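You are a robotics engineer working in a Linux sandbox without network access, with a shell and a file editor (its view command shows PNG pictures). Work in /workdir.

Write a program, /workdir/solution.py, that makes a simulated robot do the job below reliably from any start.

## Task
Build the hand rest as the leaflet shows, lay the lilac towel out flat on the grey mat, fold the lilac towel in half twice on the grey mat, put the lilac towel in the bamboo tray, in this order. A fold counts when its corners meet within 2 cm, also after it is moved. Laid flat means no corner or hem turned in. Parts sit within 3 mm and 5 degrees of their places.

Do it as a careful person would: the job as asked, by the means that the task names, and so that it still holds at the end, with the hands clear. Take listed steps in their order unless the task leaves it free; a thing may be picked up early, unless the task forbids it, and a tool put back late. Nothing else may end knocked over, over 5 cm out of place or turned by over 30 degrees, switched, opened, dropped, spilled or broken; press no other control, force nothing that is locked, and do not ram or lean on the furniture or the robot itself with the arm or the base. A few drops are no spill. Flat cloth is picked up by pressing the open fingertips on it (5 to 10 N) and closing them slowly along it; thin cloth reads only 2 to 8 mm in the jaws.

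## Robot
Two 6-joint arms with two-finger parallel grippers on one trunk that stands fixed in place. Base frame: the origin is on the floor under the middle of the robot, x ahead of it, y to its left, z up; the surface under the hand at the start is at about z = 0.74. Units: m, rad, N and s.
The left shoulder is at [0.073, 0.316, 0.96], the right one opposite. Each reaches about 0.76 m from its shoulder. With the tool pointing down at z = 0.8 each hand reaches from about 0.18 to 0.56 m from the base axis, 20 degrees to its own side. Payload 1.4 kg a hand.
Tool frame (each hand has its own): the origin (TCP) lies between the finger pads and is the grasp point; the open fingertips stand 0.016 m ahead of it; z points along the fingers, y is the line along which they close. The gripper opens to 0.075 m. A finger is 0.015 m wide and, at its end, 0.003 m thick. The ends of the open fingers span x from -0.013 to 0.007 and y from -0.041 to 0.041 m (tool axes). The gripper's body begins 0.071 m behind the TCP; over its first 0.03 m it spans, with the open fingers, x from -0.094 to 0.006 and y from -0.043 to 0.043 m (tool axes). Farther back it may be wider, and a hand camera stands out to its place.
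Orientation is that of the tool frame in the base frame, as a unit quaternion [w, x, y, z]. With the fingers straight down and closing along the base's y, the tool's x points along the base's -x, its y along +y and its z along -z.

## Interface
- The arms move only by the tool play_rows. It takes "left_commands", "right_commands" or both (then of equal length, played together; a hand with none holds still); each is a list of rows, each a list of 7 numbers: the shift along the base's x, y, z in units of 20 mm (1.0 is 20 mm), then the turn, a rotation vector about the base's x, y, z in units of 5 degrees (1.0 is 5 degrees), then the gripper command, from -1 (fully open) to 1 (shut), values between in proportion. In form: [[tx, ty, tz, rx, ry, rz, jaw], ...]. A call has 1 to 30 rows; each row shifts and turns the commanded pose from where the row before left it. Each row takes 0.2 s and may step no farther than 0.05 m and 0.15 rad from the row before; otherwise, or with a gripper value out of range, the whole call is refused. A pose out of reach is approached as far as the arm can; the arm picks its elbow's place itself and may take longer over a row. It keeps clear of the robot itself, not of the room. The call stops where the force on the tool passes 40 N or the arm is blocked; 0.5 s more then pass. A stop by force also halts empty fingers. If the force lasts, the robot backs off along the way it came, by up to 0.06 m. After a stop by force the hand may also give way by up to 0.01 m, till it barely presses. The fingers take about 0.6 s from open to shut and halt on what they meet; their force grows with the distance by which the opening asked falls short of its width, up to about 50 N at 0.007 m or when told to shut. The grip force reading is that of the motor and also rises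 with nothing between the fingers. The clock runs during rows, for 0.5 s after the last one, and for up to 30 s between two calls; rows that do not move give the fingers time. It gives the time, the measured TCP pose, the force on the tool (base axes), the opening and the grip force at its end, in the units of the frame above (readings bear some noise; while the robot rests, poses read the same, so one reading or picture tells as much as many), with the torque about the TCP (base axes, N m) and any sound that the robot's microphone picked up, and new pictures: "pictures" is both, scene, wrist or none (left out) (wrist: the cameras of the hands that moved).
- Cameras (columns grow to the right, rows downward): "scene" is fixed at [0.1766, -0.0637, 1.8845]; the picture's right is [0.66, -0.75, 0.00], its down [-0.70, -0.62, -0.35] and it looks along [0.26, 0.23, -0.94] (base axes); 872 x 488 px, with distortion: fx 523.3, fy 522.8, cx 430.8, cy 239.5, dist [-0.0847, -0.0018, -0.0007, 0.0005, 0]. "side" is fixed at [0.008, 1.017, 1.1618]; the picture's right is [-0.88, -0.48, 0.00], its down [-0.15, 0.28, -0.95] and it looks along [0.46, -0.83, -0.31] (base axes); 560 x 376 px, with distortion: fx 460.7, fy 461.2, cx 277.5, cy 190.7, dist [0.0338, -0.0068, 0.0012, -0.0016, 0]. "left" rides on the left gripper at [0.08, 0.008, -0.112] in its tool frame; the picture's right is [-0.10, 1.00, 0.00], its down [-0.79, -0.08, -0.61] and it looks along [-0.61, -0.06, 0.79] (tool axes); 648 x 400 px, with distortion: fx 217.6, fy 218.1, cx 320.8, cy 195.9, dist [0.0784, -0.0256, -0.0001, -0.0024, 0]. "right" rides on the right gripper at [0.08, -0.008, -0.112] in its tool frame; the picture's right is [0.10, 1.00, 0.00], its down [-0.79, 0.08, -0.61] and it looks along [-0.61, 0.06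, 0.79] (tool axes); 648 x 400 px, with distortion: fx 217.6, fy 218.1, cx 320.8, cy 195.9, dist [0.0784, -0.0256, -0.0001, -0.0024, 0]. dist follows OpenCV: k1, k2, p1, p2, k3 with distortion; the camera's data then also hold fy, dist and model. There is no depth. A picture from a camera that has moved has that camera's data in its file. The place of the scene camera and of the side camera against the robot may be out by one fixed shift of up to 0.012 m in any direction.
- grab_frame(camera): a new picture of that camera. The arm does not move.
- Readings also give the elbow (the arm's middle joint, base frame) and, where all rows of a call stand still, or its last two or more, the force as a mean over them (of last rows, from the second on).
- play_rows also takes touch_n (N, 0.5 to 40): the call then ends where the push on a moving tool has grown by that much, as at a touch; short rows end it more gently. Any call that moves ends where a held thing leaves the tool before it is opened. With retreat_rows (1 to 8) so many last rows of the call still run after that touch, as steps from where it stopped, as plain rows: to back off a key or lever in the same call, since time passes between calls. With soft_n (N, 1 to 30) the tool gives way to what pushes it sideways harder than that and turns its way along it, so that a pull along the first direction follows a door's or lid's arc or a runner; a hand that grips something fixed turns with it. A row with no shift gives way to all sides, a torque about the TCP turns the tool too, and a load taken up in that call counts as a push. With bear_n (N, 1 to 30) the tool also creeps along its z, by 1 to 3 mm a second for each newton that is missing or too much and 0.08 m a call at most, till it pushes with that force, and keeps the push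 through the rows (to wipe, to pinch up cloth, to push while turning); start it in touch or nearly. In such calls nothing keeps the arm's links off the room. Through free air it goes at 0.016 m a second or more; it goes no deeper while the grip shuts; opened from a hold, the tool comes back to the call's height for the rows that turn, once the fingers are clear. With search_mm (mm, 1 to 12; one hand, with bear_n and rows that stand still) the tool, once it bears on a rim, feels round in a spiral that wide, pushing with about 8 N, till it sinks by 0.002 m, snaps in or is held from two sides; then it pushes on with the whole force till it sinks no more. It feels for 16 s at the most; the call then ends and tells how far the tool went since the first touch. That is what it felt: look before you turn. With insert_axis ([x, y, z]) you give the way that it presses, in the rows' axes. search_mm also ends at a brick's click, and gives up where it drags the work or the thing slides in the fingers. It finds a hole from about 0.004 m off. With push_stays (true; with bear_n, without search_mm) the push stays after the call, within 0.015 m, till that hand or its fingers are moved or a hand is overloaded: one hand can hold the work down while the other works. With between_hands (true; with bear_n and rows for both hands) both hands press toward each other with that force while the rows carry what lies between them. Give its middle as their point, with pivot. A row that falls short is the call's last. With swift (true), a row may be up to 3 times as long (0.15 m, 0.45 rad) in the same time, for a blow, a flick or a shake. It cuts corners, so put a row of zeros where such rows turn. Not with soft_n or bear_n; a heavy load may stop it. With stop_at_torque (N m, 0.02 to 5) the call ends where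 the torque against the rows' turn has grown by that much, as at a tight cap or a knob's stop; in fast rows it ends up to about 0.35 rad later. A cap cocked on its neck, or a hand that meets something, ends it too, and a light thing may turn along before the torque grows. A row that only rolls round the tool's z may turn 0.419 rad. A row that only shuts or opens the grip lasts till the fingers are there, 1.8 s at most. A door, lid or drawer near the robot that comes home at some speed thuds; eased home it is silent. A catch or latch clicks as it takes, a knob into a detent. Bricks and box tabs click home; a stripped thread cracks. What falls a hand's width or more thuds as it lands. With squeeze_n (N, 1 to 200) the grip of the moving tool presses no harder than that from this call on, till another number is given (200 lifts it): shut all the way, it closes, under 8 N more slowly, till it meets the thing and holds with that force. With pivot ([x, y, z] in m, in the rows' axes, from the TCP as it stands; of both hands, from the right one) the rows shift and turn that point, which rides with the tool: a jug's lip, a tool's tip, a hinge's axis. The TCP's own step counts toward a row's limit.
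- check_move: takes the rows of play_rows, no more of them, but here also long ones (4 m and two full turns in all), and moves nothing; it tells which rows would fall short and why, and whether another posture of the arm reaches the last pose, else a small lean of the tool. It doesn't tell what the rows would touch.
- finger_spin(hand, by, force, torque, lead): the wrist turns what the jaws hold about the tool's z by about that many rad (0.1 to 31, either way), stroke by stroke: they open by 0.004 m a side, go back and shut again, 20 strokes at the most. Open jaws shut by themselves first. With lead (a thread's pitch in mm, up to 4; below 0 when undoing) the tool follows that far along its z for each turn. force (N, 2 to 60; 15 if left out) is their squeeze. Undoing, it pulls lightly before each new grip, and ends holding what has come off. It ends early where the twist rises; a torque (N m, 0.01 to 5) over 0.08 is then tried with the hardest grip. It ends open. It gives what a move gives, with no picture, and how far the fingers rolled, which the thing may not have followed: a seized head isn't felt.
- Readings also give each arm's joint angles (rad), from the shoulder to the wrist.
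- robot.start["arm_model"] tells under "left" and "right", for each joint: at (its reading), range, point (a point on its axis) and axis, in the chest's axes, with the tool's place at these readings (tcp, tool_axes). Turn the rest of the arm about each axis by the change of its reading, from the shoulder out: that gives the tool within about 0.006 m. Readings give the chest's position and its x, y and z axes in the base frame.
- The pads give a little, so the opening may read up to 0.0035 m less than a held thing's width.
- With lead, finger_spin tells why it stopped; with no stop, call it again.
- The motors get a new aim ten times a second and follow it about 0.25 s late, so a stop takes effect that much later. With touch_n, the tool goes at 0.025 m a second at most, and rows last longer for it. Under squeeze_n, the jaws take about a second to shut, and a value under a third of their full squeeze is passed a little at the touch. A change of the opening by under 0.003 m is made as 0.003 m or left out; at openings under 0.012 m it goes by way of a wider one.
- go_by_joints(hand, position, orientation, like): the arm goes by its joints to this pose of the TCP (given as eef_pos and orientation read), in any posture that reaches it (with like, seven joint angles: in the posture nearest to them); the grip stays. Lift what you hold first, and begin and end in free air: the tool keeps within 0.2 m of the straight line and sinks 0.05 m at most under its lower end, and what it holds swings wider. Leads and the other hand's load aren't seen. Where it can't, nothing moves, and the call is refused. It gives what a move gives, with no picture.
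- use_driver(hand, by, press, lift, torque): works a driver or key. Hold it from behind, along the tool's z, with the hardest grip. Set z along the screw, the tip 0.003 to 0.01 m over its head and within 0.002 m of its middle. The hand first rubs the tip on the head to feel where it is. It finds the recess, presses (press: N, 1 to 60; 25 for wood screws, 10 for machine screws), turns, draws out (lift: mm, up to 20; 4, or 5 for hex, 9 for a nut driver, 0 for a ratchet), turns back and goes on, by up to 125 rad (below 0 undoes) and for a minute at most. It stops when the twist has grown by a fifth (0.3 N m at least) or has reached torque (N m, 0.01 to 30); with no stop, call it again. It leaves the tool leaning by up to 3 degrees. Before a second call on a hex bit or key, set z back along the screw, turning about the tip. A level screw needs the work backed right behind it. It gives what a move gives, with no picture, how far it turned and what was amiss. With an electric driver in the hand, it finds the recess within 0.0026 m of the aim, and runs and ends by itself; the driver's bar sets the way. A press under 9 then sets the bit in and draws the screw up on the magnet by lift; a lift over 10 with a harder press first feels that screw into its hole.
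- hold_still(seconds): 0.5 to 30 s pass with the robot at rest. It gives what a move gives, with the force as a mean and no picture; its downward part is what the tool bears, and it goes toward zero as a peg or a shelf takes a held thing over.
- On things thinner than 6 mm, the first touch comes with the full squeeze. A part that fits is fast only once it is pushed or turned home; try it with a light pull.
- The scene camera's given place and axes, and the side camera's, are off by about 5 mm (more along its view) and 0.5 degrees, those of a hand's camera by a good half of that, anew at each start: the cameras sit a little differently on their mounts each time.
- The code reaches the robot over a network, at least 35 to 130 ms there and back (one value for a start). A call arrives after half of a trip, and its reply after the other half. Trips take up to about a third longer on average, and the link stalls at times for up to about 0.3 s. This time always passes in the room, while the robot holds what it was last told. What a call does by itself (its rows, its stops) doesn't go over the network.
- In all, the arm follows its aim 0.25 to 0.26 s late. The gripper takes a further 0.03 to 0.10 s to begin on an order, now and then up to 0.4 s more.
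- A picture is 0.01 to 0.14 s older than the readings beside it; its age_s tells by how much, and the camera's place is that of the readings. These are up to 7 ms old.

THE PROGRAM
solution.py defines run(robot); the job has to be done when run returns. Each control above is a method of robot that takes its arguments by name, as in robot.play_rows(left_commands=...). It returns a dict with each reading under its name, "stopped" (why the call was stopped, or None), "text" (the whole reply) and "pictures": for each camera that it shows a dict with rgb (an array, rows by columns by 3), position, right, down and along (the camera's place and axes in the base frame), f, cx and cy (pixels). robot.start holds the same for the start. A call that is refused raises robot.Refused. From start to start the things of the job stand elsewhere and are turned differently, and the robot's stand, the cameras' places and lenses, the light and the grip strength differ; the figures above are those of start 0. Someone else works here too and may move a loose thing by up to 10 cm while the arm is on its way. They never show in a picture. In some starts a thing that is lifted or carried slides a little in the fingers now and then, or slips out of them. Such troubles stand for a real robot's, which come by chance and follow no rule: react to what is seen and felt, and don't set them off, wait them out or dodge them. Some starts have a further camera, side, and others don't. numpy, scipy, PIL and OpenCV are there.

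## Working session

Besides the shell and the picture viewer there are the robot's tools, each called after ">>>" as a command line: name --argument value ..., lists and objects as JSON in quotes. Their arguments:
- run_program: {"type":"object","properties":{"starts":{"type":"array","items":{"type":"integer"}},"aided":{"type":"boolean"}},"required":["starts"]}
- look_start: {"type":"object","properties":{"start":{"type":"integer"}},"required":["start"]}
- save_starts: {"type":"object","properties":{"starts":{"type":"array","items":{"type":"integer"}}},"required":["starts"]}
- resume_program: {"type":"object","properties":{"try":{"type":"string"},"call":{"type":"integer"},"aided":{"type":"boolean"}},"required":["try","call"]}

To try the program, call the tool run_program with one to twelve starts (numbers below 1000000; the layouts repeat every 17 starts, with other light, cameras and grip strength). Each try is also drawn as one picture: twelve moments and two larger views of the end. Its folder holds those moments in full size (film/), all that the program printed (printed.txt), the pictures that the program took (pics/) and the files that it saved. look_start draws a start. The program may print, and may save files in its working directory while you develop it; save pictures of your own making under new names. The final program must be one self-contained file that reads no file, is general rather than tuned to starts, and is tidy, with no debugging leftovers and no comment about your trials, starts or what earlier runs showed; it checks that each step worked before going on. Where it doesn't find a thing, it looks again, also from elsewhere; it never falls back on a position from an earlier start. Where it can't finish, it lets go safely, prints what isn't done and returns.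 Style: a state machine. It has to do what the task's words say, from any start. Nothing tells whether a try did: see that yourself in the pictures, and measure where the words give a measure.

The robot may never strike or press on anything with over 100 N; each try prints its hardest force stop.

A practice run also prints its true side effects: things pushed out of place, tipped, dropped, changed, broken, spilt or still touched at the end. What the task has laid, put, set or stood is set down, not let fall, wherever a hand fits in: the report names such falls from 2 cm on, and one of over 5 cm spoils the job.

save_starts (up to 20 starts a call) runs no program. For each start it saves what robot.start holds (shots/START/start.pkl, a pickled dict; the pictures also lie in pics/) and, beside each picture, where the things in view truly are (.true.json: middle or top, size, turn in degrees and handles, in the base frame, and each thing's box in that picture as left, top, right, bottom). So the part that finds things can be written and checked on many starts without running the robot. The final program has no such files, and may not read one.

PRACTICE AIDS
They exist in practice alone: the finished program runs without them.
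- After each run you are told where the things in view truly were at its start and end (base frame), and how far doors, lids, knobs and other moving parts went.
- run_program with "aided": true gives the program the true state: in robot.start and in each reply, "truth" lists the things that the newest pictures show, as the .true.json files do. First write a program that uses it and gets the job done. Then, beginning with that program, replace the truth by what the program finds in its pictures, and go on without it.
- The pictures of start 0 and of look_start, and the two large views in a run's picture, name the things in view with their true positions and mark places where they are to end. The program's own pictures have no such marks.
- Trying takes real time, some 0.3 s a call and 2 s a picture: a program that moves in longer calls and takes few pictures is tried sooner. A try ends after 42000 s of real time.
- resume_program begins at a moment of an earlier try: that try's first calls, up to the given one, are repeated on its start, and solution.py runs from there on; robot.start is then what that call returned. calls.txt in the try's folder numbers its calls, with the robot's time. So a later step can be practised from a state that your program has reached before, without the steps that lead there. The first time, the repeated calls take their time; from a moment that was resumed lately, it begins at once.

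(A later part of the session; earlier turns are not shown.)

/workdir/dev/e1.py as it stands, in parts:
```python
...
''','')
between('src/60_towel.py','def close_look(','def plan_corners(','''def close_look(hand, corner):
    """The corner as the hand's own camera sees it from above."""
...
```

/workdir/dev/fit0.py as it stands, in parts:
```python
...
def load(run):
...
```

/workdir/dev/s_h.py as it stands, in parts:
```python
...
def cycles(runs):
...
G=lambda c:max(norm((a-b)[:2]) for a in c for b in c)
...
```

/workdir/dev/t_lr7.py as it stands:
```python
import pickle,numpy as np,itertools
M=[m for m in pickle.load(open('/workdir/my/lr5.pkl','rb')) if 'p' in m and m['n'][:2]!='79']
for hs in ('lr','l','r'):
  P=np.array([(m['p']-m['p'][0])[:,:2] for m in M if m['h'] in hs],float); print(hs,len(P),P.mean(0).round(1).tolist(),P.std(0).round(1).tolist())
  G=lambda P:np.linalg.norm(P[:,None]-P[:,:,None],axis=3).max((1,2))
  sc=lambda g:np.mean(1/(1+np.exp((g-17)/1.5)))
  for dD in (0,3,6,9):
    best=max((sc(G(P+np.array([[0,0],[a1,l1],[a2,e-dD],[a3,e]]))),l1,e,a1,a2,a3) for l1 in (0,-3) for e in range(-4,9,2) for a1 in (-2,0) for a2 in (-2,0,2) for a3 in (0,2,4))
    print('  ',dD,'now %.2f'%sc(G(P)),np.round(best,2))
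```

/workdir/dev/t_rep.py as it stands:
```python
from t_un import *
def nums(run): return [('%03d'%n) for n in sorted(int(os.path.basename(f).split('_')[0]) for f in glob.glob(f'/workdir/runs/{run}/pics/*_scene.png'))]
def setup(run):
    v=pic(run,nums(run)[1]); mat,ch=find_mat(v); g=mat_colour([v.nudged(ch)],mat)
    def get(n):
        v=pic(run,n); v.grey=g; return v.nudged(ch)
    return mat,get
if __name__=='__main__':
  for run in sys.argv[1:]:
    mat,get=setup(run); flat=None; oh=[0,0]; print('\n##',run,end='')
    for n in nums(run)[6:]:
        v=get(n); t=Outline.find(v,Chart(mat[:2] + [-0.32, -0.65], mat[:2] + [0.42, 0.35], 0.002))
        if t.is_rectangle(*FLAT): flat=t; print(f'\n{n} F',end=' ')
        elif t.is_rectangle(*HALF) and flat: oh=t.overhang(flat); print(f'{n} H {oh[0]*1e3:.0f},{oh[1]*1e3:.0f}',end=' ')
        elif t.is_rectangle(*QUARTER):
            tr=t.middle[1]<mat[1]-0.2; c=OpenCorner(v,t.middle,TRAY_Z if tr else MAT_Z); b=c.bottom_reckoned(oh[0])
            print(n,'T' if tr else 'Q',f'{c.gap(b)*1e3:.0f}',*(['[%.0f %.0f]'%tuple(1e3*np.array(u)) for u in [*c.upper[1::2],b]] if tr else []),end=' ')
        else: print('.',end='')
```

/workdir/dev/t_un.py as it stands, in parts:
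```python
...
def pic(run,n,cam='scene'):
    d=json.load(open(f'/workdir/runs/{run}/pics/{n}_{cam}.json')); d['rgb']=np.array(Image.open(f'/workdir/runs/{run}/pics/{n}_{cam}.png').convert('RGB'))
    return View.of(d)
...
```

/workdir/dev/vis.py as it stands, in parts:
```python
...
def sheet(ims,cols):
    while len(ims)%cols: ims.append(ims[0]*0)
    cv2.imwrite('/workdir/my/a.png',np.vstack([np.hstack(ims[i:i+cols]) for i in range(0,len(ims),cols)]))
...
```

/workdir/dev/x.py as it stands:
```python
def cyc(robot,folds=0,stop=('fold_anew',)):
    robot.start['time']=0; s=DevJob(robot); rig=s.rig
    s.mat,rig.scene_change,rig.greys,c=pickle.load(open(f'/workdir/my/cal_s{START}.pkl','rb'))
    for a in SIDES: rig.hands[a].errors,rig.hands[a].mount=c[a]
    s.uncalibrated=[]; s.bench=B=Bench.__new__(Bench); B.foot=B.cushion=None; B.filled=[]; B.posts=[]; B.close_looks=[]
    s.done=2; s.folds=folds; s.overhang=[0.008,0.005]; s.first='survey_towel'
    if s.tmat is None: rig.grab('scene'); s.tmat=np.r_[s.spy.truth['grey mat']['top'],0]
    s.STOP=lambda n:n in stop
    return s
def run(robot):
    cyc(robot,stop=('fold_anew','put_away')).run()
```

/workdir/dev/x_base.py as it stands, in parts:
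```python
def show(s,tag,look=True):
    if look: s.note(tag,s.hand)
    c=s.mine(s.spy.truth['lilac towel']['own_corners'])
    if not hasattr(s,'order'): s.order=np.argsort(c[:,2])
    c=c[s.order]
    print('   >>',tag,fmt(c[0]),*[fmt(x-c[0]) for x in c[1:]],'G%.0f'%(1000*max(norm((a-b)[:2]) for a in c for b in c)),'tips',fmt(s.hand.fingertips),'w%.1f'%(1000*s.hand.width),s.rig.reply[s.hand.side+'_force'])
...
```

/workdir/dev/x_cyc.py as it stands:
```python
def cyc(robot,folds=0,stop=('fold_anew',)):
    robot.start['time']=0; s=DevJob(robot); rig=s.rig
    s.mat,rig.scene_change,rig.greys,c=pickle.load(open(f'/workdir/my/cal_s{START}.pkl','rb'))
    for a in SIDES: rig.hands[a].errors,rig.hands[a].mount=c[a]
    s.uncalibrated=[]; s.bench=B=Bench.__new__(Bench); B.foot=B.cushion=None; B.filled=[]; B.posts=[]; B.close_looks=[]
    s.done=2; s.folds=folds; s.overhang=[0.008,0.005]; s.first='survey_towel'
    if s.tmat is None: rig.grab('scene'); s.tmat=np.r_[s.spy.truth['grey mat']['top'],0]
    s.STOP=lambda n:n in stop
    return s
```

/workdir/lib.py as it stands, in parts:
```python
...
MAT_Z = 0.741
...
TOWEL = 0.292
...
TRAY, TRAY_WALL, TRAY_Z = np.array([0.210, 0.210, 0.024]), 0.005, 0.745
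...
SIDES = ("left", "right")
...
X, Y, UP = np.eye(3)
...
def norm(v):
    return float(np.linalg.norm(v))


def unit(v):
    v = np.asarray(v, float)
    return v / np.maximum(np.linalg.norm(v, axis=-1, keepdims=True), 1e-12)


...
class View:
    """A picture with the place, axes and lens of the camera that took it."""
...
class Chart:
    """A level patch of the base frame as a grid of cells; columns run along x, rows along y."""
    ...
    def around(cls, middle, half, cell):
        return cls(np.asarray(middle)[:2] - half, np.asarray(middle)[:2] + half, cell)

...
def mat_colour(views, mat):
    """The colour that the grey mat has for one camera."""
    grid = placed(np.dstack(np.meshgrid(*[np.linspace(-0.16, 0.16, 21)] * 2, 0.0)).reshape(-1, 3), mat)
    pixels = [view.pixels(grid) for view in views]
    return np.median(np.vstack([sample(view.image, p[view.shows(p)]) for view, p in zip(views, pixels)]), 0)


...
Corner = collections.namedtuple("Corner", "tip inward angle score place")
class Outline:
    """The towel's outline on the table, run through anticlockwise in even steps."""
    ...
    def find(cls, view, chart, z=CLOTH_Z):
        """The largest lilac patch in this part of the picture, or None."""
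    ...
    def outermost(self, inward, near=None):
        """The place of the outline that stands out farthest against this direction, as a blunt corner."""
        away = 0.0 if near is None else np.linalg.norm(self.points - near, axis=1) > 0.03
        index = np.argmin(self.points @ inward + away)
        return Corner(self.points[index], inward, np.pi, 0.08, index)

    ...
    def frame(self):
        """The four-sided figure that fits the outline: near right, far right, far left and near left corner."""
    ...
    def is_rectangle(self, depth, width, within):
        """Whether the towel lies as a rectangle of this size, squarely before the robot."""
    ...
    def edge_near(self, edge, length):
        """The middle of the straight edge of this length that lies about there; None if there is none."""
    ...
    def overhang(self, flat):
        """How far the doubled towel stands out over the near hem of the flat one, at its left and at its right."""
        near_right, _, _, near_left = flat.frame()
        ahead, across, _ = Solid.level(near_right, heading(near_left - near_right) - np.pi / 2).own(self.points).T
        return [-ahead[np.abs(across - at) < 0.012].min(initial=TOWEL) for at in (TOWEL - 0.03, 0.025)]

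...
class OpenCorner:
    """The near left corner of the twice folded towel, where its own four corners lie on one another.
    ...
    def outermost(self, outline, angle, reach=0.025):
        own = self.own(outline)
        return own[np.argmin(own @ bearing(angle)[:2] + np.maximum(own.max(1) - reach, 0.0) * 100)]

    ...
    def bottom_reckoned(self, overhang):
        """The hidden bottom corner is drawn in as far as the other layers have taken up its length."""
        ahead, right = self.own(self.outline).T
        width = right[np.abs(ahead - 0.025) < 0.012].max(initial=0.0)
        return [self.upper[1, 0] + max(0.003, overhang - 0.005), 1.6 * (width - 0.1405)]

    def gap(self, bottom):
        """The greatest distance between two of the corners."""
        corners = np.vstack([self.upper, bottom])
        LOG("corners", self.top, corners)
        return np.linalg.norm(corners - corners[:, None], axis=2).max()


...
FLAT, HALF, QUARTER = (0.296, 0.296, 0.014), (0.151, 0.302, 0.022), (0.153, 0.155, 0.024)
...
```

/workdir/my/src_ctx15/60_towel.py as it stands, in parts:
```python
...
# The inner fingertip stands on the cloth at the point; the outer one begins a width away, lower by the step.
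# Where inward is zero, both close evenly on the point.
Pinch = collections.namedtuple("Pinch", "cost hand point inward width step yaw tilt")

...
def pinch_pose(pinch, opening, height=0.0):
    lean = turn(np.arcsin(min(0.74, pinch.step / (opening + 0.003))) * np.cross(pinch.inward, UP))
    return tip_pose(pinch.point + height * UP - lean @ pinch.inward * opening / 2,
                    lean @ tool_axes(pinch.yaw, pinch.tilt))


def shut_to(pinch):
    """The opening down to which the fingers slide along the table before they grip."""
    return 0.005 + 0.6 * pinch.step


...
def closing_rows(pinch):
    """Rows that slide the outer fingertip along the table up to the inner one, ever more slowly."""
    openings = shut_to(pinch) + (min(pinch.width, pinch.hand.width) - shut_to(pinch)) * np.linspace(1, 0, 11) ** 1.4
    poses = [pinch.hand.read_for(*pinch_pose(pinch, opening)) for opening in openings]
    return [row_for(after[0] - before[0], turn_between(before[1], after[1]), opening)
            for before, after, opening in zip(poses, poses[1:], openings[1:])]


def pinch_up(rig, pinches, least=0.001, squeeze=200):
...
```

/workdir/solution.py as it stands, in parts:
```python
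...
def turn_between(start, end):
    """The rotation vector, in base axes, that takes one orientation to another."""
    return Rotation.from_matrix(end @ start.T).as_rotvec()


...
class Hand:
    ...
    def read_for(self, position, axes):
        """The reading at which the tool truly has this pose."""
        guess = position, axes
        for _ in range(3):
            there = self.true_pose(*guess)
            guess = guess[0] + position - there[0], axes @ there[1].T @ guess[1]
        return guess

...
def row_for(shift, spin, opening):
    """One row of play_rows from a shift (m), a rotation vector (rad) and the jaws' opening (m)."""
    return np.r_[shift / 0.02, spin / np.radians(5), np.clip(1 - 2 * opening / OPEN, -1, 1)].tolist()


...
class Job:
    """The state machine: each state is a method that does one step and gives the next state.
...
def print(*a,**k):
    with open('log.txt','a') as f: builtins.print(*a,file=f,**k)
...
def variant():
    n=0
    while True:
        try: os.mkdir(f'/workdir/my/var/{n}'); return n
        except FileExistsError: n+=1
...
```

```bash
cd /workdir; cut -c1-190 runs/099_start164/log.txt; cut -c1-190 runs/100_start166/log.txt
```

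```text
== survey_towel call 0 t=0 real=0
[1] tray 0.534 (632 -340) 0.0349
[1] rectangle (295 298 302 291) 0.00774 0.0175
   s1 area 1.03
     T open 0.99 (580 135 744) (283 122 747) (295 -162 748) (589 -161 755) gaps 
== first_fold call 1 t=0 real=1
[3] look left (286 123 745) (1 -1 -0) 0.82
[4] look right (294 -165 745) (-9 1 -0) 0.674
[6] look left (584 136 745) (-3 -1 -0) 0.902
[7] look right (607 -165 745) (8 -3 -0) 0.807
[10] touch (579 129 747) (601 -160 747)
[11] bear (578 128 745) (601 -160 746)
[13] shut (569 117 745) (597 -151 746)
[16] pinched s7 l p=(570 117 750) w=2.4 r p=(594 -150 752) w=1.6
     T open 0.98 (566 121 753) (283 123 747) (295 -162 748) (581 -153 753) gaps [283, 391, 274, 285, 406, 286]
[18] off (-0 0 -1) (0 1 -2)
[20] folded s9 l p=(289 117 755) w=2.4 r p=(303 -138 754) w=1.4
     T open 0.47 (285 120 760) (283 123 744) (296 -163 749) (308 -141 760) gaps [3, 283, 261, 286, 265, 25]
== survey_towel call 22 t=681.3 real=71
[24] tray 0.536 (632 -340) 0.0349
[24] rectangle (146 299 150 301) 0.00777 0.0422
   s10 area 0.52
     T open 0.49 (281 125 756) (283 123 744) (296 -163 748) (304 -151 756) gaps [2, 288, 276, 286, 274, 14]
== check_first_fold call 24 t=688.1 real=76
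[24] overhang (3 8)
== second_fold call 24 t=688.1 real=76
[26] edge right (360 131 745) (1 -3 0) (11 -1000 0)
[28] edge right (372 -165 745) (-4 1 0) (-37 999 0)
[30] touch (362 -155 745)
[31] bear (362 -155 744)
   !stop 32 stopped in row 10 (right hand): the held thing left the tool; the commanded pose is now the measured one
[33] shut (358 -144 746)
[35] pinched s13 r p=(358 -145 759) w=4.3
     T open 0.48 (282 123 756) (283 123 745) (300 -164 751) (304 -162 764) gaps [0, 287, 285, 287, 285, 4]
[37] off (-1 -2 -0)
[38] folded s14 r p=(347 111 766) w=4.3
     T open 0.25 (281 124 754) (283 123 744) (288 108 776) (290 124 775) gaps [2, 17, 8, 15, 7, 16]
   !! 40 ["right hand out of reach, approached as far as the arm can: row 3 (row 3: the arm can't take that pose from this posture; short by 0.01 m and 0.0 rad)"]
== survey_towel call 40 t=713.2 real=129
[42] tray 0.531 (632 -340) 0.0349
[42] rectangle (152 158 153 163) 0.00876 0.0611
   s15 area 0.28
     T open 0.27 (281 124 753) (283 123 744) (284 110 761) (288 132 756) gaps [2, 14, 10, 13, 10, 22]
== check_second_fold call 42 t=719.6 real=133
[42] corners (286 106 764) (0 0 -5 -17 5 -30 12 -34 -2 -18)
[42] gap 0.0359
== survey_towel call 0 t=0 real=0
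[1] tray 0.66 (637 -374) 0
[1] rectangle (301 296 294 286) 0.00779 -0.0317
   s1 area 1.02
     T open 0.98 (591 -190 745) (293 -178 744) (294 106 752) (582 107 756) gaps 
== first_fold call 1 t=0 real=1
[3] look left (296 107 745) (-5 1 -0) 0.639
[4] look right (292 -180 745) (-3 -0 -0) 0.878
[6] look left (592 108 745) (-4 1 -0) 0.778
[7] look right (592 -192 745) (-4 -2 -0) 0.824
[10] touch (588 103 747) (589 -188 744)
[11] bear (588 102 745) (588 -187 742)
   !stop 12 stopped in row 10 (right hand): the held thing left the tool; the commanded pose is now the measured one
[13] shut (578 91 747) (583 -177 744)
[16] pinched s7 l p=(577 91 758) w=2.7 r p=(581 -178 756) w=0.0
     T open 0.98 (588 -185 744) (294 -178 744) (294 106 752) (573 96 763) gaps [294, 412, 281, 284, 391, 279]
[21] look right (590 -187 745) (-3 5 0) 0.756
[23] touch (581 -179 745)
[24] bear (581 -178 743)
[26] shut (570 -166 743)
[29] pinched s10 l p=(577 91 759) w=2.7 r p=(571 -165 750) w=2.4
     T open 0.97 (575 -165 758) (295 -180 744) (294 106 752) (573 96 764) gaps [280, 389, 261, 286, 392, 279]
[31] off (-1 -1 -1) (5 2 2)
[33] folded s12 l p=(298 99 755) w=2.5 r p=(306 -152 758) w=2.4
     T open 0.48 (302 -145 762) (295 -180 745) (292 107 744) (295 102 762) gaps [35, 252, 247, 287, 282, 5]
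== survey_towel call 35 t=390.7 real=80
[37] tray 0.658 (637 -374) 0
[37] rectangle (144 301 150 300) 0.00761 -0.0233
   s13 area 0.52
     T open 0.49 (292 -166 761) (295 -180 744) (292 107 745) (289 111 760) gaps [14, 273, 277, 287, 291, 4]
== check_first_fold call 37 t=397.4 real=84
[37] overhang (13 6)
== second_fold call 37 t=397.4 real=84
[39] edge right (364 115 745) (-2 -2 0) (-36 -999 0)
[41] edge right (368 -184 745) (-2 -1 0) (30 1000 0)
[43] touch (358 -174 746)
[44] bear (358 -174 745)
   !stop 45 stopped in row 10 (right hand): the held thing left the tool; the commanded pose is now the measured one
[46] shut (354 -164 749)
[48] pinched s16 r p=(355 -163 761) w=4.3
     T open 0.47 (291 -167 769) (296 -177 759) (292 107 746) (290 109 760) gaps [11, 274, 275, 284, 286, 2]
[50] off (0 -2 0)
[51] folded s17 r p=(353 97 766) w=4.3
     T open 0.25 (289 115 770) (295 103 775) (292 108 745) (289 111 757) gaps [13, 7, 3, 5, 9, 4]
== survey_towel call 53 t=422.9 real=126
[55] tray 0.658 (637 -374) 0
[55] rectangle (150 156 150 165) 0.0056 0.0653
   s18 area 0.28
     T open 0.26 (288 118 756) (292 105 766) (292 107 744) (287 112 750) gaps [13, 11, 6, 1, 8, 7]
== check_second_fold call 55 t=429.2 real=129
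[55] corners (289 115 764) (0 0 -2 -1 1 -6 6 -9 7 21)
[55] gap 0.0295
```

```bash
cd /workdir; grep -n "V\[\|V=\|V\.\|variant" runs/080_start46/solution.py | cut -c1-220; python3 - <<'EOF'
p='src/60_towel.py'; t=open(p).read()
t=t.replace('''# Where inward is zero, both close evenly on the point.
Pinch = collections.namedtuple("Pinch", "cost hand point inward width step yaw tilt")''','''# Where inward is zero, both close evenly on the point. The hand goes inward by the drift as it closes.
Pinch = collections.namedtuple("Pinch", "cost hand point inward width step yaw tilt drift", defaults=[0.0])''')
t=t.replace('''    openings = shut_to(pinch) + (min(pinch.width, pinch.hand.width) - shut_to(pinch)) * np.linspace(1, 0, 11) ** 1.4
    poses = [pinch.hand.read_for(*pinch_pose(pinch, opening)) for opening in openings]
    return [row_for(after[0] - before[0], turn_between(before[1], after[1]), opening)
            for before, after, opening in zip(poses, poses[1:], openings[1:])]
''','''    openings = shut_to(pinch) + (min(pinch.width, pinch.hand.width) - shut_to(pinch)) * np.linspace(1, 0, 11) ** 1.4
    poses = [pinch.hand.read_for(*pinch_pose(pinch, opening)) for opening in openings]
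    drifts = np.outer(np.diff(openings) / (shut_to(pinch) - pinch.width), pinch.drift * pinch.inward)
    return [row_for(after[0] - before[0] + drift, turn_between(before[1], after[1]), opening)
            for before, after, drift, opening in zip(poses, poses[1:], drifts, openings[1:])]
''')
open(p,'w').write(t)
EOF
cat dev/x_cyc.py > dev/x.py; cat >> dev/x.py <<'EOF'
def run(robot):
    V=[dict(d2=0.008,d3=0.008),dict(d2=0.008,d3=0.008),dict(d2=0.014,d3=0.0)][variant()]
    s=cyc(robot); old=pinch_up
    def pu(rig,ps,*a,**k):
        d={'second_fold':V['d2'],'put_away':V['d3']}.get(s.tag,0.0)
        if s.tag=='first_fold': print('     variant',V)
        return old(rig,[p._replace(drift=d) for p in ps],*a,**k)
    globals()['pinch_up']=pu
    def check_second_fold(): Job.check_second_fold(s); return s.put_away
    s.check_second_fold=check_second_fold; s.STOP=lambda n:n in('fold_anew','check_tray')
    s.run()
EOF
rm -rf my/var/*; ./b.sh
```

```text
2462:def variant():
2475:    v=dict(V1[k%4],**V2[(k+START//4+(s.tries['first_fold']>2))%4]); PAR.update(v); print('     variant',v)
2629 solution.py
```

>>> resume_program --try "094_start164" --call 367 --aided true

```text
start 164: the program crashed; ended at 649 s after 0 calls; force stops 0; side effects: none; picture: runs/101_start164/film.png
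truly, at the start (base frame, m): hand rest foot middle [0.565, 0.281, 0.749], turned -134.0 degrees; wrist cushion middle [0.539, 0.493, 0.76], turned -172.0 degrees; gold post middle [0.302, 0.44, 0.772], turned 109.0 degrees; gold post middle [0.278, 0.315, 0.772], turned -21.0 degrees; gold post middle [0.349, 0.235, 0.772], turned 127.0 degrees; lilac towel middle [0.4, -0.357, 0.761], its own corners [[0.476, -0.276, 0.743], [0.438, -0.402, 0.743], [0.459, -0.46, 0.752], [0.271, -0.292, 0.747]], 33% lying open; grey mat top [0.462, 0.0, 0.741], turned -90.0 degrees; tray top [0.627, -0.33, 0.745], turned -90.0 degrees; bamboo tray middle [0.627, -0.33, 0.752], turned -90.0 degrees
truly, at the end (base frame, m): hand rest foot middle [0.485, 0.349, 0.749], turned -180.0 degrees; wrist cushion middle [0.486, 0.349, 0.821], turned -179.0 degrees; gold post middle [0.485, 0.349, 0.779], turned 87.0 degrees; gold post middle [0.415, 0.348, 0.779], turned 46.0 degrees; gold post middle [0.555, 0.349, 0.779], turned 44.0 degrees; lilac towel middle [0.438, -0.007, 0.745], its own corners [[0.578, 0.145, 0.744], [0.281, 0.134, 0.747], [0.291, -0.15, 0.748], [0.585, -0.151, 0.755]], 99% lying open; grey mat top [0.462, 0.0, 0.741], turned -90.0 degrees; tray top [0.627, -0.33, 0.745], turned -90.0 degrees
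Traceback (most recent call last):
  File "solution.py", line 2620, in run
    V=[dict(d2=0.008,d3=0.008),dict(d2=0.008,d3=0.008),dict(d2=0.014,d3=0.0)][variant()]
                                                                              ~~~~~~~^^
  File "solution.py", line 2608, in variant
    try: os.mkdir(f'/workdir/my/var/{n}'); return n
         ~~~~~~~~^^^^^^^^^^^^^^^^^^^^^^^^
FileNotFoundError: [Errno 2] No such file or directory: '/workdir/my/var/0'
```

>>> resume_program --try "094_start166" --call 200 --aided true

```text
start 166: the program crashed; ended at 343 s after 0 calls; force stops 0; side effects: none; picture: runs/102_start166/film.png
truly, at the start (base frame, m): hand rest foot middle [0.543, 0.184, 0.75], turned 22.0 degrees; wrist cushion middle [0.484, 0.371, 0.76], turned 153.0 degrees; gold post middle [0.354, 0.191, 0.772], turned 122.0 degrees; gold post middle [0.307, 0.284, 0.772], turned 37.0 degrees; gold post middle [0.328, 0.425, 0.772], turned 48.0 degrees; lilac towel middle [0.406, -0.406, 0.76], its own corners [[0.474, -0.311, 0.743], [0.444, -0.439, 0.743], [0.47, -0.498, 0.749], [0.274, -0.355, 0.75]], 33% lying open; grey mat top [0.462, -0.05, 0.741], turned -90.0 degrees; tray top [0.627, -0.38, 0.745], turned -90.0 degrees
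truly, at the end (base frame, m): hand rest foot middle [0.45, 0.274, 0.749], turned -24.0 degrees; wrist cushion middle [0.449, 0.275, 0.821], turned 156.0 degrees; gold post middle [0.514, 0.246, 0.779], turned 135.0 degrees; gold post middle [0.45, 0.275, 0.779], turned 36.0 degrees; gold post middle [0.385, 0.303, 0.779], turned 24.0 degrees; lilac towel middle [0.437, -0.044, 0.745], its own corners [[0.583, -0.195, 0.745], [0.285, -0.183, 0.744], [0.287, 0.101, 0.752], [0.575, 0.102, 0.756]], 98% lying open; grey mat top [0.462, -0.05, 0.741], turned -90.0 degrees; tray top [0.627, -0.38, 0.745], turned -90.0 degrees
Traceback (most recent call last):
  File "solution.py", line 2620, in run
    V=[dict(d2=0.008,d3=0.008),dict(d2=0.008,d3=0.008),dict(d2=0.014,d3=0.0)][variant()]
                                                                              ~~~~~~~^^
  File "solution.py", line 2608, in variant
    try: os.mkdir(f'/workdir/my/var/{n}'); return n
         ~~~~~~~~^^^^^^^^^^^^^^^^^^^^^^^^
FileNotFoundError: [Errno 2] No such file or directory: '/workdir/my/var/0'
```

>>> resume_program --try "094_start164" --call 367 --aided true

```text
start 164: the program crashed; ended at 649 s after 0 calls; force stops 0; side effects: none; picture: runs/103_start164/film.png
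truly, at the start (base frame, m): hand rest foot middle [0.565, 0.281, 0.749], turned -134.0 degrees; wrist cushion middle [0.539, 0.493, 0.76], turned -172.0 degrees; gold post middle [0.302, 0.44, 0.772], turned 109.0 degrees; gold post middle [0.278, 0.315, 0.772], turned -21.0 degrees; gold post middle [0.349, 0.235, 0.772], turned 127.0 degrees; lilac towel middle [0.4, -0.357, 0.761], its own corners [[0.476, -0.276, 0.743], [0.438, -0.402, 0.743], [0.459, -0.46, 0.752], [0.271, -0.292, 0.747]], 33% lying open; grey mat top [0.462, 0.0, 0.741], turned -90.0 degrees; tray top [0.627, -0.33, 0.745], turned -90.0 degrees; bamboo tray middle [0.627, -0.33, 0.752], turned -90.0 degrees
truly, at the end (base frame, m): hand rest foot middle [0.485, 0.349, 0.749], turned -180.0 degrees; wrist cushion middle [0.486, 0.349, 0.821], turned -179.0 degrees; gold post middle [0.485, 0.349, 0.779], turned 87.0 degrees; gold post middle [0.415, 0.348, 0.779], turned 46.0 degrees; gold post middle [0.555, 0.349, 0.779], turned 44.0 degrees; lilac towel middle [0.438, -0.007, 0.745], its own corners [[0.578, 0.145, 0.744], [0.281, 0.134, 0.747], [0.291, -0.15, 0.748], [0.585, -0.151, 0.755]], 99% lying open; grey mat top [0.462, 0.0, 0.741], turned -90.0 degrees; tray top [0.627, -0.33, 0.745], turned -90.0 degrees
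Traceback (most recent call last):
  File "solution.py", line 2620, in run
    V=[dict(d2=0.008,d3=0.008),dict(d2=0.008,d3=0.008),dict(d2=0.014,d3=0.0)][variant()]
                                                                              ~~~~~~~^^
  File "solution.py", line 2608, in variant
    try: os.mkdir(f'/workdir/my/var/{n}'); return n
         ~~~~~~~~^^^^^^^^^^^^^^^^^^^^^^^^
FileNotFoundError: [Errno 2] No such file or directory: '/workdir/my/var/0'
```

```bash
cd /workdir/dev; cat > s_k.py <<'EOF'
from s_h import *
f=lambda v:'%3d%4d'%tuple(v[:2]); S=lambda c,ks=(1,2,3):','.join(f(c[k]-c[0]) for k in ks)
for r in cycles(sys.argv[1:]):
    o=f"{r['name']:7s}"+' '.join('%g'%(1000*v) if isinstance(v,float) else str(v) for v in r['v'].values())
    if 'f' in r: c=r['f']; o+=f" L{f(c[1]-c[0])} R{f(c[2]-c[3])}"
    if 's' in r and 'sfolded' in r: c=r['spinched']; s=r['s']; o+=f" Rp{f(c[2]-c[3])} |{r['shand']} {r['spinchedw']} {S(s)} d{(s[2]-s[3])[1]:3d} G{G(s):2.0f}"
    if 'p' in r and 'pdown' in r: s=r['p']; o+=f" |{r['ppinchedw']} {S(s)} D{(s[2]-s[3])[1]:3d} G{G(s):2.0f}"
    print(o,r['bad'][:40])
EOF
python3 s_k.py 099 100 101 102 103; grep -h "touch\|shut\|edge" ../runs/10[1-3]_*/log.txt | cut -c1-60 | grep -v ") (.*) (" | tr '\n' ' '
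```

```text
99_164  L -2   2 R  8  12 Rp  4   2 |r 4.3  -2   1,  5   9,  1 -13 d 22 G22 
00_166  L -3   4 R -3  14 Rp -5  10 |r 4.3  -5   5, -4  11,  0  -2 d 13 G14 grep: ../runs/10[1-3]_*/log.txt: No such file or directory
```

```bash
cd /workdir; mkdir -p my/var; chmod 777 my/var; ls -ld my/var my/state
```

```text
drwxr-xr-x 2 agent agent 106496 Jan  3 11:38 my/state
drwxrwxrwx 2 agent agent   4096 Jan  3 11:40 my/var
```

>>> resume_program --try "094_start164" --call 367 --aided true

```text
start 164: the program ran to its end; ended at 756 s after 60 calls; force stops 0; side effects: none; picture: runs/104_start164/film.png
truly, at the start (base frame, m): hand rest foot middle [0.565, 0.281, 0.749], turned -134.0 degrees; wrist cushion middle [0.539, 0.493, 0.76], turned -172.0 degrees; gold post middle [0.302, 0.44, 0.772], turned 109.0 degrees; gold post middle [0.278, 0.315, 0.772], turned -21.0 degrees; gold post middle [0.349, 0.235, 0.772], turned 127.0 degrees; lilac towel middle [0.4, -0.357, 0.761], its own corners [[0.476, -0.276, 0.743], [0.438, -0.402, 0.743], [0.459, -0.46, 0.752], [0.271, -0.292, 0.747]], 33% lying open; grey mat top [0.462, 0.0, 0.741], turned -90.0 degrees; tray top [0.627, -0.33, 0.745], turned -90.0 degrees; bamboo tray middle [0.627, -0.33, 0.752], turned -90.0 degrees
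truly, at the end (base frame, m): hand rest foot middle [0.485, 0.349, 0.749], turned -180.0 degrees; wrist cushion middle [0.486, 0.349, 0.821], turned -179.0 degrees; lilac towel middle [0.619, -0.323, 0.758], its own corners [[0.554, -0.25, 0.753], [0.55, -0.261, 0.748], [0.544, -0.256, 0.764], [0.554, -0.247, 0.759]], 26% lying open; grey mat top [0.462, 0.0, 0.741], turned -90.0 degrees; tray top [0.627, -0.33, 0.745], turned -90.0 degrees
```

>>> resume_program --try "094_start166" --call 200 --aided true

```text
start 166: the program ran to its end; ended at 456 s after 60 calls; force stops 0; side effects: none; picture: runs/105_start166/film.png
truly, at the start (base frame, m): hand rest foot middle [0.543, 0.184, 0.75], turned 22.0 degrees; wrist cushion middle [0.484, 0.371, 0.76], turned 153.0 degrees; gold post middle [0.354, 0.191, 0.772], turned 122.0 degrees; gold post middle [0.307, 0.284, 0.772], turned 37.0 degrees; gold post middle [0.328, 0.425, 0.772], turned 48.0 degrees; lilac towel middle [0.406, -0.406, 0.76], its own corners [[0.474, -0.311, 0.743], [0.444, -0.439, 0.743], [0.47, -0.498, 0.749], [0.274, -0.355, 0.75]], 33% lying open; grey mat top [0.462, -0.05, 0.741], turned -90.0 degrees; tray top [0.627, -0.38, 0.745], turned -90.0 degrees
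truly, at the end (base frame, m): hand rest foot middle [0.45, 0.274, 0.749], turned -24.0 degrees; wrist cushion middle [0.449, 0.275, 0.821], turned 156.0 degrees; gold post middle [0.514, 0.246, 0.779], turned 135.0 degrees; gold post middle [0.45, 0.275, 0.779], turned 36.0 degrees; gold post middle [0.385, 0.303, 0.779], turned 24.0 degrees; lilac towel middle [0.644, -0.391, 0.758], its own corners [[0.576, -0.312, 0.758], [0.572, -0.326, 0.77], [0.577, -0.326, 0.748], [0.578, -0.317, 0.753]], 26% lying open; grey mat top [0.462, -0.05, 0.741], turned -90.0 degrees; tray top [0.627, -0.38, 0.745], turned -90.0 degrees
```

>>> resume_program --try "094_start164" --call 367 --aided true

```text
start 164: the program ran to its end; ended at 770 s after 72 calls; force stops 0; side effects: none; picture: runs/106_start164/film.png
truly, at the start (base frame, m): hand rest foot middle [0.565, 0.281, 0.749], turned -134.0 degrees; wrist cushion middle [0.539, 0.493, 0.76], turned -172.0 degrees; gold post middle [0.302, 0.44, 0.772], turned 109.0 degrees; gold post middle [0.278, 0.315, 0.772], turned -21.0 degrees; gold post middle [0.349, 0.235, 0.772], turned 127.0 degrees; lilac towel middle [0.4, -0.357, 0.761], its own corners [[0.476, -0.276, 0.743], [0.438, -0.402, 0.743], [0.459, -0.46, 0.752], [0.271, -0.292, 0.747]], 33% lying open; grey mat top [0.462, 0.0, 0.741], turned -90.0 degrees; tray top [0.627, -0.33, 0.745], turned -90.0 degrees; bamboo tray middle [0.627, -0.33, 0.752], turned -90.0 degrees
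truly, at the end (base frame, m): hand rest foot middle [0.485, 0.349, 0.749], turned -180.0 degrees; wrist cushion middle [0.486, 0.349, 0.821], turned -179.0 degrees; lilac towel middle [0.63, -0.321, 0.757], its own corners [[0.562, -0.248, 0.754], [0.562, -0.251, 0.748], [0.551, -0.263, 0.763], [0.568, -0.24, 0.758]], 28% lying open; grey mat top [0.462, 0.0, 0.741], turned -90.0 degrees; tray top [0.627, -0.33, 0.745], turned -90.0 degrees
```

```bash
cd /workdir/dev; python3 s_k.py 099 100 104 105 106; grep -h "touch\|shut\|edge" ../runs/10[4-6]_*/log.txt | cut -c1-60 | tr '\n' ' '
```

```text
99_164  L -2   2 R  8  12 Rp  4   2 |r 4.3  -2   1,  5   9,  1 -13 d 22 G22 
00_166  L -3   4 R -3  14 Rp -5  10 |r 4.3  -5   5, -4  11,  0  -2 d 13 G14 
04_164 8 8 L -1   5 R  9  10 Rp  2   9 |r 4.3   0   8,  1   9, -3  -2 d 11 G12 |3.8   4  11,  4  14, -6   5 D  9 G15 
05_166 8 8 L  0   9 R -2  20 Rp -5  13 |r 4.1  -1   8, -5  13,  1   5 d  8 G14 |7.4   1   9, -1  14, -5   0 D 14 G15 
06_164 14 0 L -3   2 R  9   9 Rp  5   3 |r 4.6  -2   2,  4  11, -3 -10 d 21 G22 |7.3   0   3,  6  11,-11 -12 D 23 G29 
[10] touch (579 129 746) (602 -160 746) [13] shut (570 117 745) (599 -151 746) [26] edge right (359 134 745) (-0 -2 0) (-10 -1000 0) [28] edge right (371 -165 745) (-5 0 0) (-38 999 0) [30] touch (361 -156 745) [33] shut (355 -139 747) [46] touch (440 5 750) [49] shut (428 25 751) [10] touch (589 101 747) (588 -187 745) [13] shut (579 90 746) (579 -173 743) [26] edge right (368 117 745) (-1 -2 0) (-66 -998 0) [28] edge right (370 -184 745) (-1 -0 0) (24 1000 0) [30] touch (361 -175 747) [33] shut (358 -159 749) [46] touch (438 -15 751) [49] shut (421 2 749) [10] touch (578 129 747) (600 -159 747) [13] shut (569 117 744) (596 -150 746) [26] edge right (361 131 745) (3 -3 0)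 (7 -1000 0) [28] edge right (372 -165 745) (-4 0 0) (-37 999 0) [30] touch (362 -155 745) [33] shut (356 -140 747) [46] touch (441 -7 750) [49] shut (433 8 752) [58] touch (429 -0 749) [61] shut (416 17 750) 
```

```bash
cd /workdir; cp my/src_ctx15/60_towel.py src/60_towel.py; cd dev; sed -i "s/m\['n'\]\[:2\]!='79'/m['n'][:2]>'80'/" t_lr7.py; python3 t_lr7.py; cat > t_lr8.py <<'EOF'
import pickle,numpy as np
M=[m for m in pickle.load(open('/workdir/my/lr5.pkl','rb')) if 'pu' in m and 'su' in m]
G=lambda c:np.linalg.norm(c[:,None,:2]-c[:,:2],axis=2).max()
A=np.array([(G(np.vstack([m['su'],m['sb']])),G(m['s']),G(np.vstack([m['pu'],m['pb']])),G(m['p'])) for m in M])
for lo,hi in ((0,20),(20,24),(24,28),(28,31),(31,34),(34,99)):
    k=(A[:,0]>lo)&(A[:,0]<=hi); print(lo,hi,k.sum(),'mat ok %.2f tray ok %.2f accepted %.2f'%((A[k,1]<=20).mean(),(A[k,3]<=20).mean(),(A[k,2]<16.7).mean()))
for t in (15,16,17,18,19,20): k=A[:,2]<t; print(t,k.sum(),(A[k,1]>20).sum(),(A[k,3]>20).sum())
EOF
python3 t_lr8.py
```

```text
lr 49 [[0.0, 0.0], [1.3, 10.1], [0.3, 11.6], [-1.5, -0.2]] [[0.0, 0.0], [5.6, 4.8], [5.9, 5.9], [5.1, 7.8]]
   0 now 0.43 [ 0.56 -3.   -2.   -2.    0.    4.  ]
   3 now 0.43 [ 0.7 -3.   0.  -2.   0.   4. ]
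   6 now 0.43 [ 0.78 -3.    2.   -2.    0.    4.  ]
   9 now 0.43 [ 0.83 -3.    2.   -2.    0.    2.  ]
l 15 [[0.0, 0.0], [1.3, 8.4], [1.0, 15.3], [-1.3, 0.5]] [[0.0, 0.0], [4.6, 4.9], [6.7, 4.9], [3.9, 7.7]]
   0 now 0.26 [ 0.43 -3.   -4.    0.    2.    4.  ]
   3 now 0.26 [ 0.64 -3.   -4.    0.    2.    4.  ]
   6 now 0.26 [ 0.76 -3.   -2.    0.    0.    4.  ]
   9 now 0.26 [ 0.85 -3.    0.    0.    0.    2.  ]
r 34 [[0.0, 0.0], [1.2, 10.8], [0.0, 10.0], [-1.6, -0.5]] [[0.0, 0.0], [6.0, 4.6], [5.6, 5.5], [5.5, 7.7]]
   0 now 0.51 [ 0.67 -3.    0.   -2.    0.    4.  ]
   3 now 0.51 [ 0.78 -3.    2.   -2.    0.    4.  ]
   6 now 0.51 [ 0.84 -3.    2.   -2.    0.    4.  ]
   9 now 0.51 [ 0.86 -3.    4.   -2.    0.    4.  ]
0 20 23 mat ok 0.96 tray ok 0.74 accepted 0.35
20 24 28 mat ok 0.89 tray ok 0.71 accepted 0.18
24 28 22 mat ok 0.64 tray ok 0.59 accepted 0.27
28 31 14 mat ok 0.36 tray ok 0.21 accepted 0.14
31 34 7 mat ok 0.14 tray ok 0.14 accepted 0.00
34 99 2 mat ok 1.00 tray ok 0.50 accepted 1.00
15 13 1 2
16 18 1 2
17 27 2 3
18 32 3 4
19 39 4 7
20 49 6 8
```

```bash
cd /workdir/dev; cat > t_lr9.py <<'EOF'
from s_h import *
D=[]
for r in cycles(['080','081','082','099','100','104','105','106']):
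    if 'f' not in r or 'spinchedpic' not in r: continue
    f=glob.glob(f"{r['d']}/s{r['fpic']+2:03d}_second_fold_*.pkl")
    if not f: continue
    v,tw,mat,tmat=load(f[0]); D.append((r['name'],r['f'],f[0]))
pickle.dump(D,open('/workdir/my/lr9.pkl','wb')); print(len(D))
ims=[]
for n,c,f in D[::4][:18]:
    v=load(f)[0]; ch=Chart.around(c[3]/1e3+[0.025,0.02,0],0.05,0.0005); ims.append(show(v,ch,None,240,0.751,c[2:]/1e3,n+' '+f[-9:-4]+' %d'%(c[2]-c[3])[1]))
sheet(ims,6)
EOF
python3 t_lr9.py
```

```text
5
```

View /workdir/my/a.png

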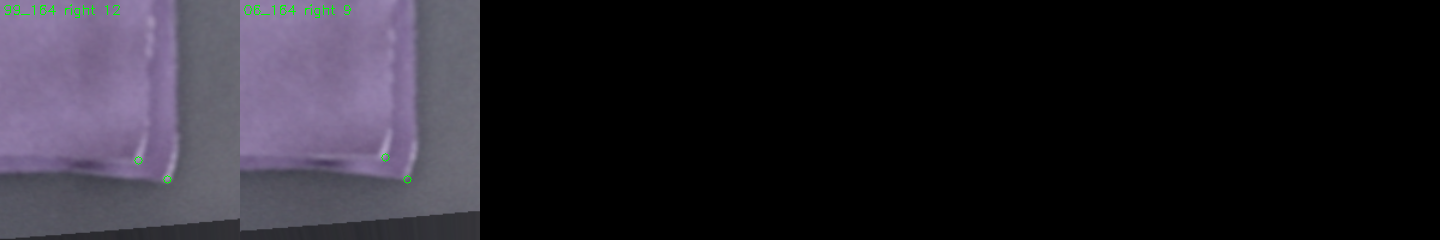

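```bash
cd /workdir/dev; cat t_un.py | head -20; sed -n 1,60p ../src/20_camera.py; grep -m1 -A14 -- "--- 28 " ../runs/082_start77/texts.txt | cut -c1-150; grep -m1 -A14 -- "--- 27 " ../runs/082_start77/texts.txt | cut -c1-150; ls ../runs/082_start77/pics | wc -l;  ls ../runs/079_start35/pics | wc -l
```

```text
from vis import *
import json
from PIL import Image
def pic(run,n,cam='scene'):
    d=json.load(open(f'/workdir/runs/{run}/pics/{n}_{cam}.json')); d['rgb']=np.array(Image.open(f'/workdir/runs/{run}/pics/{n}_{cam}.png').convert('RGB'))
    return View.of(d)
def setup(run):
    v=pic(run,sorted(os.path.basename(f)[:3] for f in glob.glob(f'/workdir/runs/{run}/pics/*_scene.png'))[1]); mat,ch=find_mat(v); g=mat_colour([v.nudged(ch)],mat)
    def get(n):
        v=pic(run,n); v.grey=g; return v.nudged(ch)
    return mat,get
if __name__=='__main__':
    mat,get=setup('087_start100'); print(mat)
    for n in ['053','076','097','123','148','153']:
        v=get(n); b=Bench(v,mat); print(n,b.foot.middle,b.cushion.middle,b.filled,[(p.middle[:2],stands(p)) for p in b.posts])
    v=get('053'); c=colours(v)
    t=tints(v,0.8)
    im=np.hstack([v.image[190:350,210:450,::-1],np.dstack([c['gold'][190:350,210:450]*255]*3),np.dstack([c['wood'][190:350,210:450]*255]*3)])
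    v=get('148'); c=colours(v)
    im2=np.hstack([v.image[190:350,210:450,::-1],np.dstack([c['gold'][190:350,210:450]*255]*3),np.dstack([c['wood'][190:350,210:450]*255]*3)])
# ---------------------------------------------------------------------------------------------
# Pictures
# ---------------------------------------------------------------------------------------------

class View:
    """A picture with the place, axes and lens of the camera that took it."""

    def __init__(self, image, position, axes, lens, hidden=None, grey=None):
        self.image, self.position, self.axes, self.lens, self.grey = image, position, axes, lens, grey
        self.hidden = np.zeros(image.shape[:2], bool) if hidden is None else hidden

    @classmethod
    def of(cls, picture):
        left, _, right = np.linalg.svd(np.array([picture["right"], picture["down"], picture["along"]], float).T)
        matrix = np.array([[picture["f"], 0, picture["cx"]], [0, picture.get("fy", picture["f"]), picture["cy"]],
                           [0, 0, 1]], float)
        lens = matrix, np.array(picture.get("dist", np.zeros(5)), float)
        return cls(np.asarray(picture["rgb"], np.float32), np.array(picture["position"], float), left @ right, lens)

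    def standing(self, position, axes):
        return View(self.image, position, axes, self.lens, self.hidden, self.grey)

    def nudged(self, change):
        """The same picture from a pose shifted and turned in the camera's own axes."""
        return self.standing(self.position + self.axes @ change[:3], self.axes @ turn(change[3:6]))

    def pixels(self, points):
        local = (np.asarray(points, float) - self.position) @ self.axes
        depth = np.maximum(local[..., 2], 1e-3)
        x, y = local[..., 0] / depth, local[..., 1] / depth
        matrix, (k1, k2, p1, p2, k3) = self.lens
        r2 = np.minimum(x * x + y * y, 3.0)
        gain = 1 + r2 * (k1 + r2 * (k2 + r2 * k3))
        u = x * gain + 2 * p1 * x * y + p2 * (r2 + 2 * np.minimum(x * x, 3.0))
        v = y * gain + 2 * p2 * x * y + p1 * (r2 + 2 * np.minimum(y * y, 3.0))
        return np.stack([u * matrix[0, 0] + matrix[0, 2], v * matrix[1, 1] + matrix[1, 2]], -1)

    def rays(self, pixels):
        flat = cv2.undistortPointsIter(np.asarray(pixels, float).reshape(-1, 1, 2), *self.lens, None, None,
                                       (3, 30, 1e-6)).reshape(-1, 2)
        return unit(np.c_[flat, np.ones(len(flat))] @ self.axes.T)

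    def on_level(self, pixels, z):
        rays = self.rays(pixels)
        return self.position + rays * ((z - self.position[2]) / np.minimum(rays[:, 2], -1e-3))[:, None]

    def shows(self, pixels, border=2):
        """Which of the pixels lie in the picture and not behind the robot."""
        height, width = self.hidden.shape
        u, v = pixels[..., 0], pixels[..., 1]
        inside = (u >= border) & (u <= width - 1 - border) & (v >= border) & (v <= height - 1 - border)
        return inside & ~self.hidden[np.clip(v, 0, height - 1).astype(int), np.clip(u, 0, width - 1).astype(int)]


def sample(image, pixels):
    """The image's values at these (column, row) places."""
    if image.ndim == 3:
        return np.stack([sample(image[..., c], pixels) for c in range(image.shape[2])], -1)
    return ndimage.map_coordinates(image, [pixels[..., 1], pixels[..., 0]], order=1, mode="nearest")

--- 28 play_rows {'right_commands': 4}
time: 45.2
left_eef_pos: [0.1293, 0.5817, 0.9845]
left_orientation: [0.005, -0.601, 0.799, 0.002]
left_force: [-0.9, 0.0, -0.8]
left_moment: [0.0, 0.02, -0.01]
left_width: 0.0751
left_finger_force: 0.1
left_joint angles: [-1.325, 0.227, 0.0, 1.553, 1.351, 1.567, -0.037]
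left_elbow: [0.0791, 0.3769, 1.2172]
right_eef_pos: [0.3018, 0.011, 0.9432]
right_orientation: [0.033, 0.914, -0.405, -0.005]
right_force: [1.4, 1.8, 1.2]
right_moment: [-0.01, -0.01, -0.02]
right_width: 0.0751
--- 27 grab_frame {'camera': 'right'}
taken
--- 28 play_rows {'right_commands': 4}
time: 45.2
left_eef_pos: [0.1293, 0.5817, 0.9845]
left_orientation: [0.005, -0.601, 0.799, 0.002]
left_force: [-0.9, 0.0, -0.8]
left_moment: [0.0, 0.02, -0.01]
left_width: 0.0751
left_finger_force: 0.1
left_joint angles: [-1.325, 0.227, 0.0, 1.553, 1.351, 1.567, -0.037]
left_elbow: [0.0791, 0.3769, 1.2172]
right_eef_pos: [0.3018, 0.011, 0.9432]
right_orientation: [0.033, 0.914, -0.405, -0.005]
right_force: [1.4, 1.8, 1.2]
0
0ls: cannot access '../runs/082_start77/pics': No such file or directory
ls: cannot access '../runs/079_start35/pics': No such file or directory
```

```bash
cd /workdir/dev; cat > t_r1.py <<'EOF'
from t_rep import *
D=[]
for run in sorted(os.path.basename(d) for p in ('087','093','094') for d in glob.glob(f'/workdir/runs/{p}_*')):
    if not os.path.exists(f'/workdir/runs/{run}/pics'): continue
    W=sorted((int(os.path.basename(f).split('_')[0]),os.path.basename(f)[:-4].split('_')[1]) for f in glob.glob(f'/workdir/runs/{run}/pics/*t.png'))
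    mat,get=setup(run); flat=None; oh=[0,0]; r=None
    grey={c:mat_colour([pic(run,'%03d'%n,c) for n,k in W if k==c and 0<n<52],mat) for c in SIDES}
    for n in nums(run)[6:]:
        v=get(n); t=Outline.find(v,Chart(mat[:2] + [-0.32, -0.65], mat[:2] + [0.42, 0.35], 0.002))
        if t.is_rectangle(*FLAT): flat=t; r=None
        elif t.is_rectangle(*HALF) and flat and r is None:
            oh=t.overhang(flat); w=[x for x in W if int(n)<x[0]<=int(n)+5]; r={}
            if max(oh)<0.02 and len(w)>1:
                u=pic(run,'%03d'%w[1][0],w[1][1]); r=dict(n=run[-3:]+':'+n,h=w[1][1],oh=oh,frame=t.frame(),v=(u.image.astype(np.uint8),u.position,u.axes,u.lens,grey[w[1][1]])); D.append(r)
        elif t.is_rectangle(*QUARTER) and r:
            tr=t.middle[1]<mat[1]-0.2; c=OpenCorner(v,t.middle,TRAY_Z if tr else MAT_Z); b=c.bottom_reckoned(oh[0]); r.setdefault('T' if tr else 'Q',(c.gap(b),c.upper,b))
pickle.dump(D,open('/workdir/my/r1.pkl','wb')); print(len(D))
EOF
python3 t_r1.py; cat > t_r2.py <<'EOF'
from vis import *
def items():
    for r in pickle.load(open('/workdir/my/r1.pkl','rb')):
        v=r['v']; v=View(v[0].astype(np.float32),*v[1:4],None,v[4]); f=r['frame']; e=Corner((f[0]+f[1])/2,np.cross(UP,unit(f[1]-f[0])),0,0,0)
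        o=Outline.find(v,Chart.around(e.tip,0.15,0.001),0.749); c=o.outermost(unit(Y+0.5*X)).tip
        s=o.edge_near(e._replace(tip=e.tip+c-f[0]),TOWEL/2)
        if s: yield r,v,o,s
if __name__=='__main__':
    ims=[]
    for r,v,o,s in list(items())[::4][:28]:
        c=o.outermost(unit(Y+0.5*X)).tip; ims.append(show(v,Chart.around(c+[0.022,0.022,0],0.04,0.0005),None,200,0.751,[c],r['n']+r['h'][0]))
    sheet(ims,7)
EOF
python3 t_r2.py
```

```text
88
```

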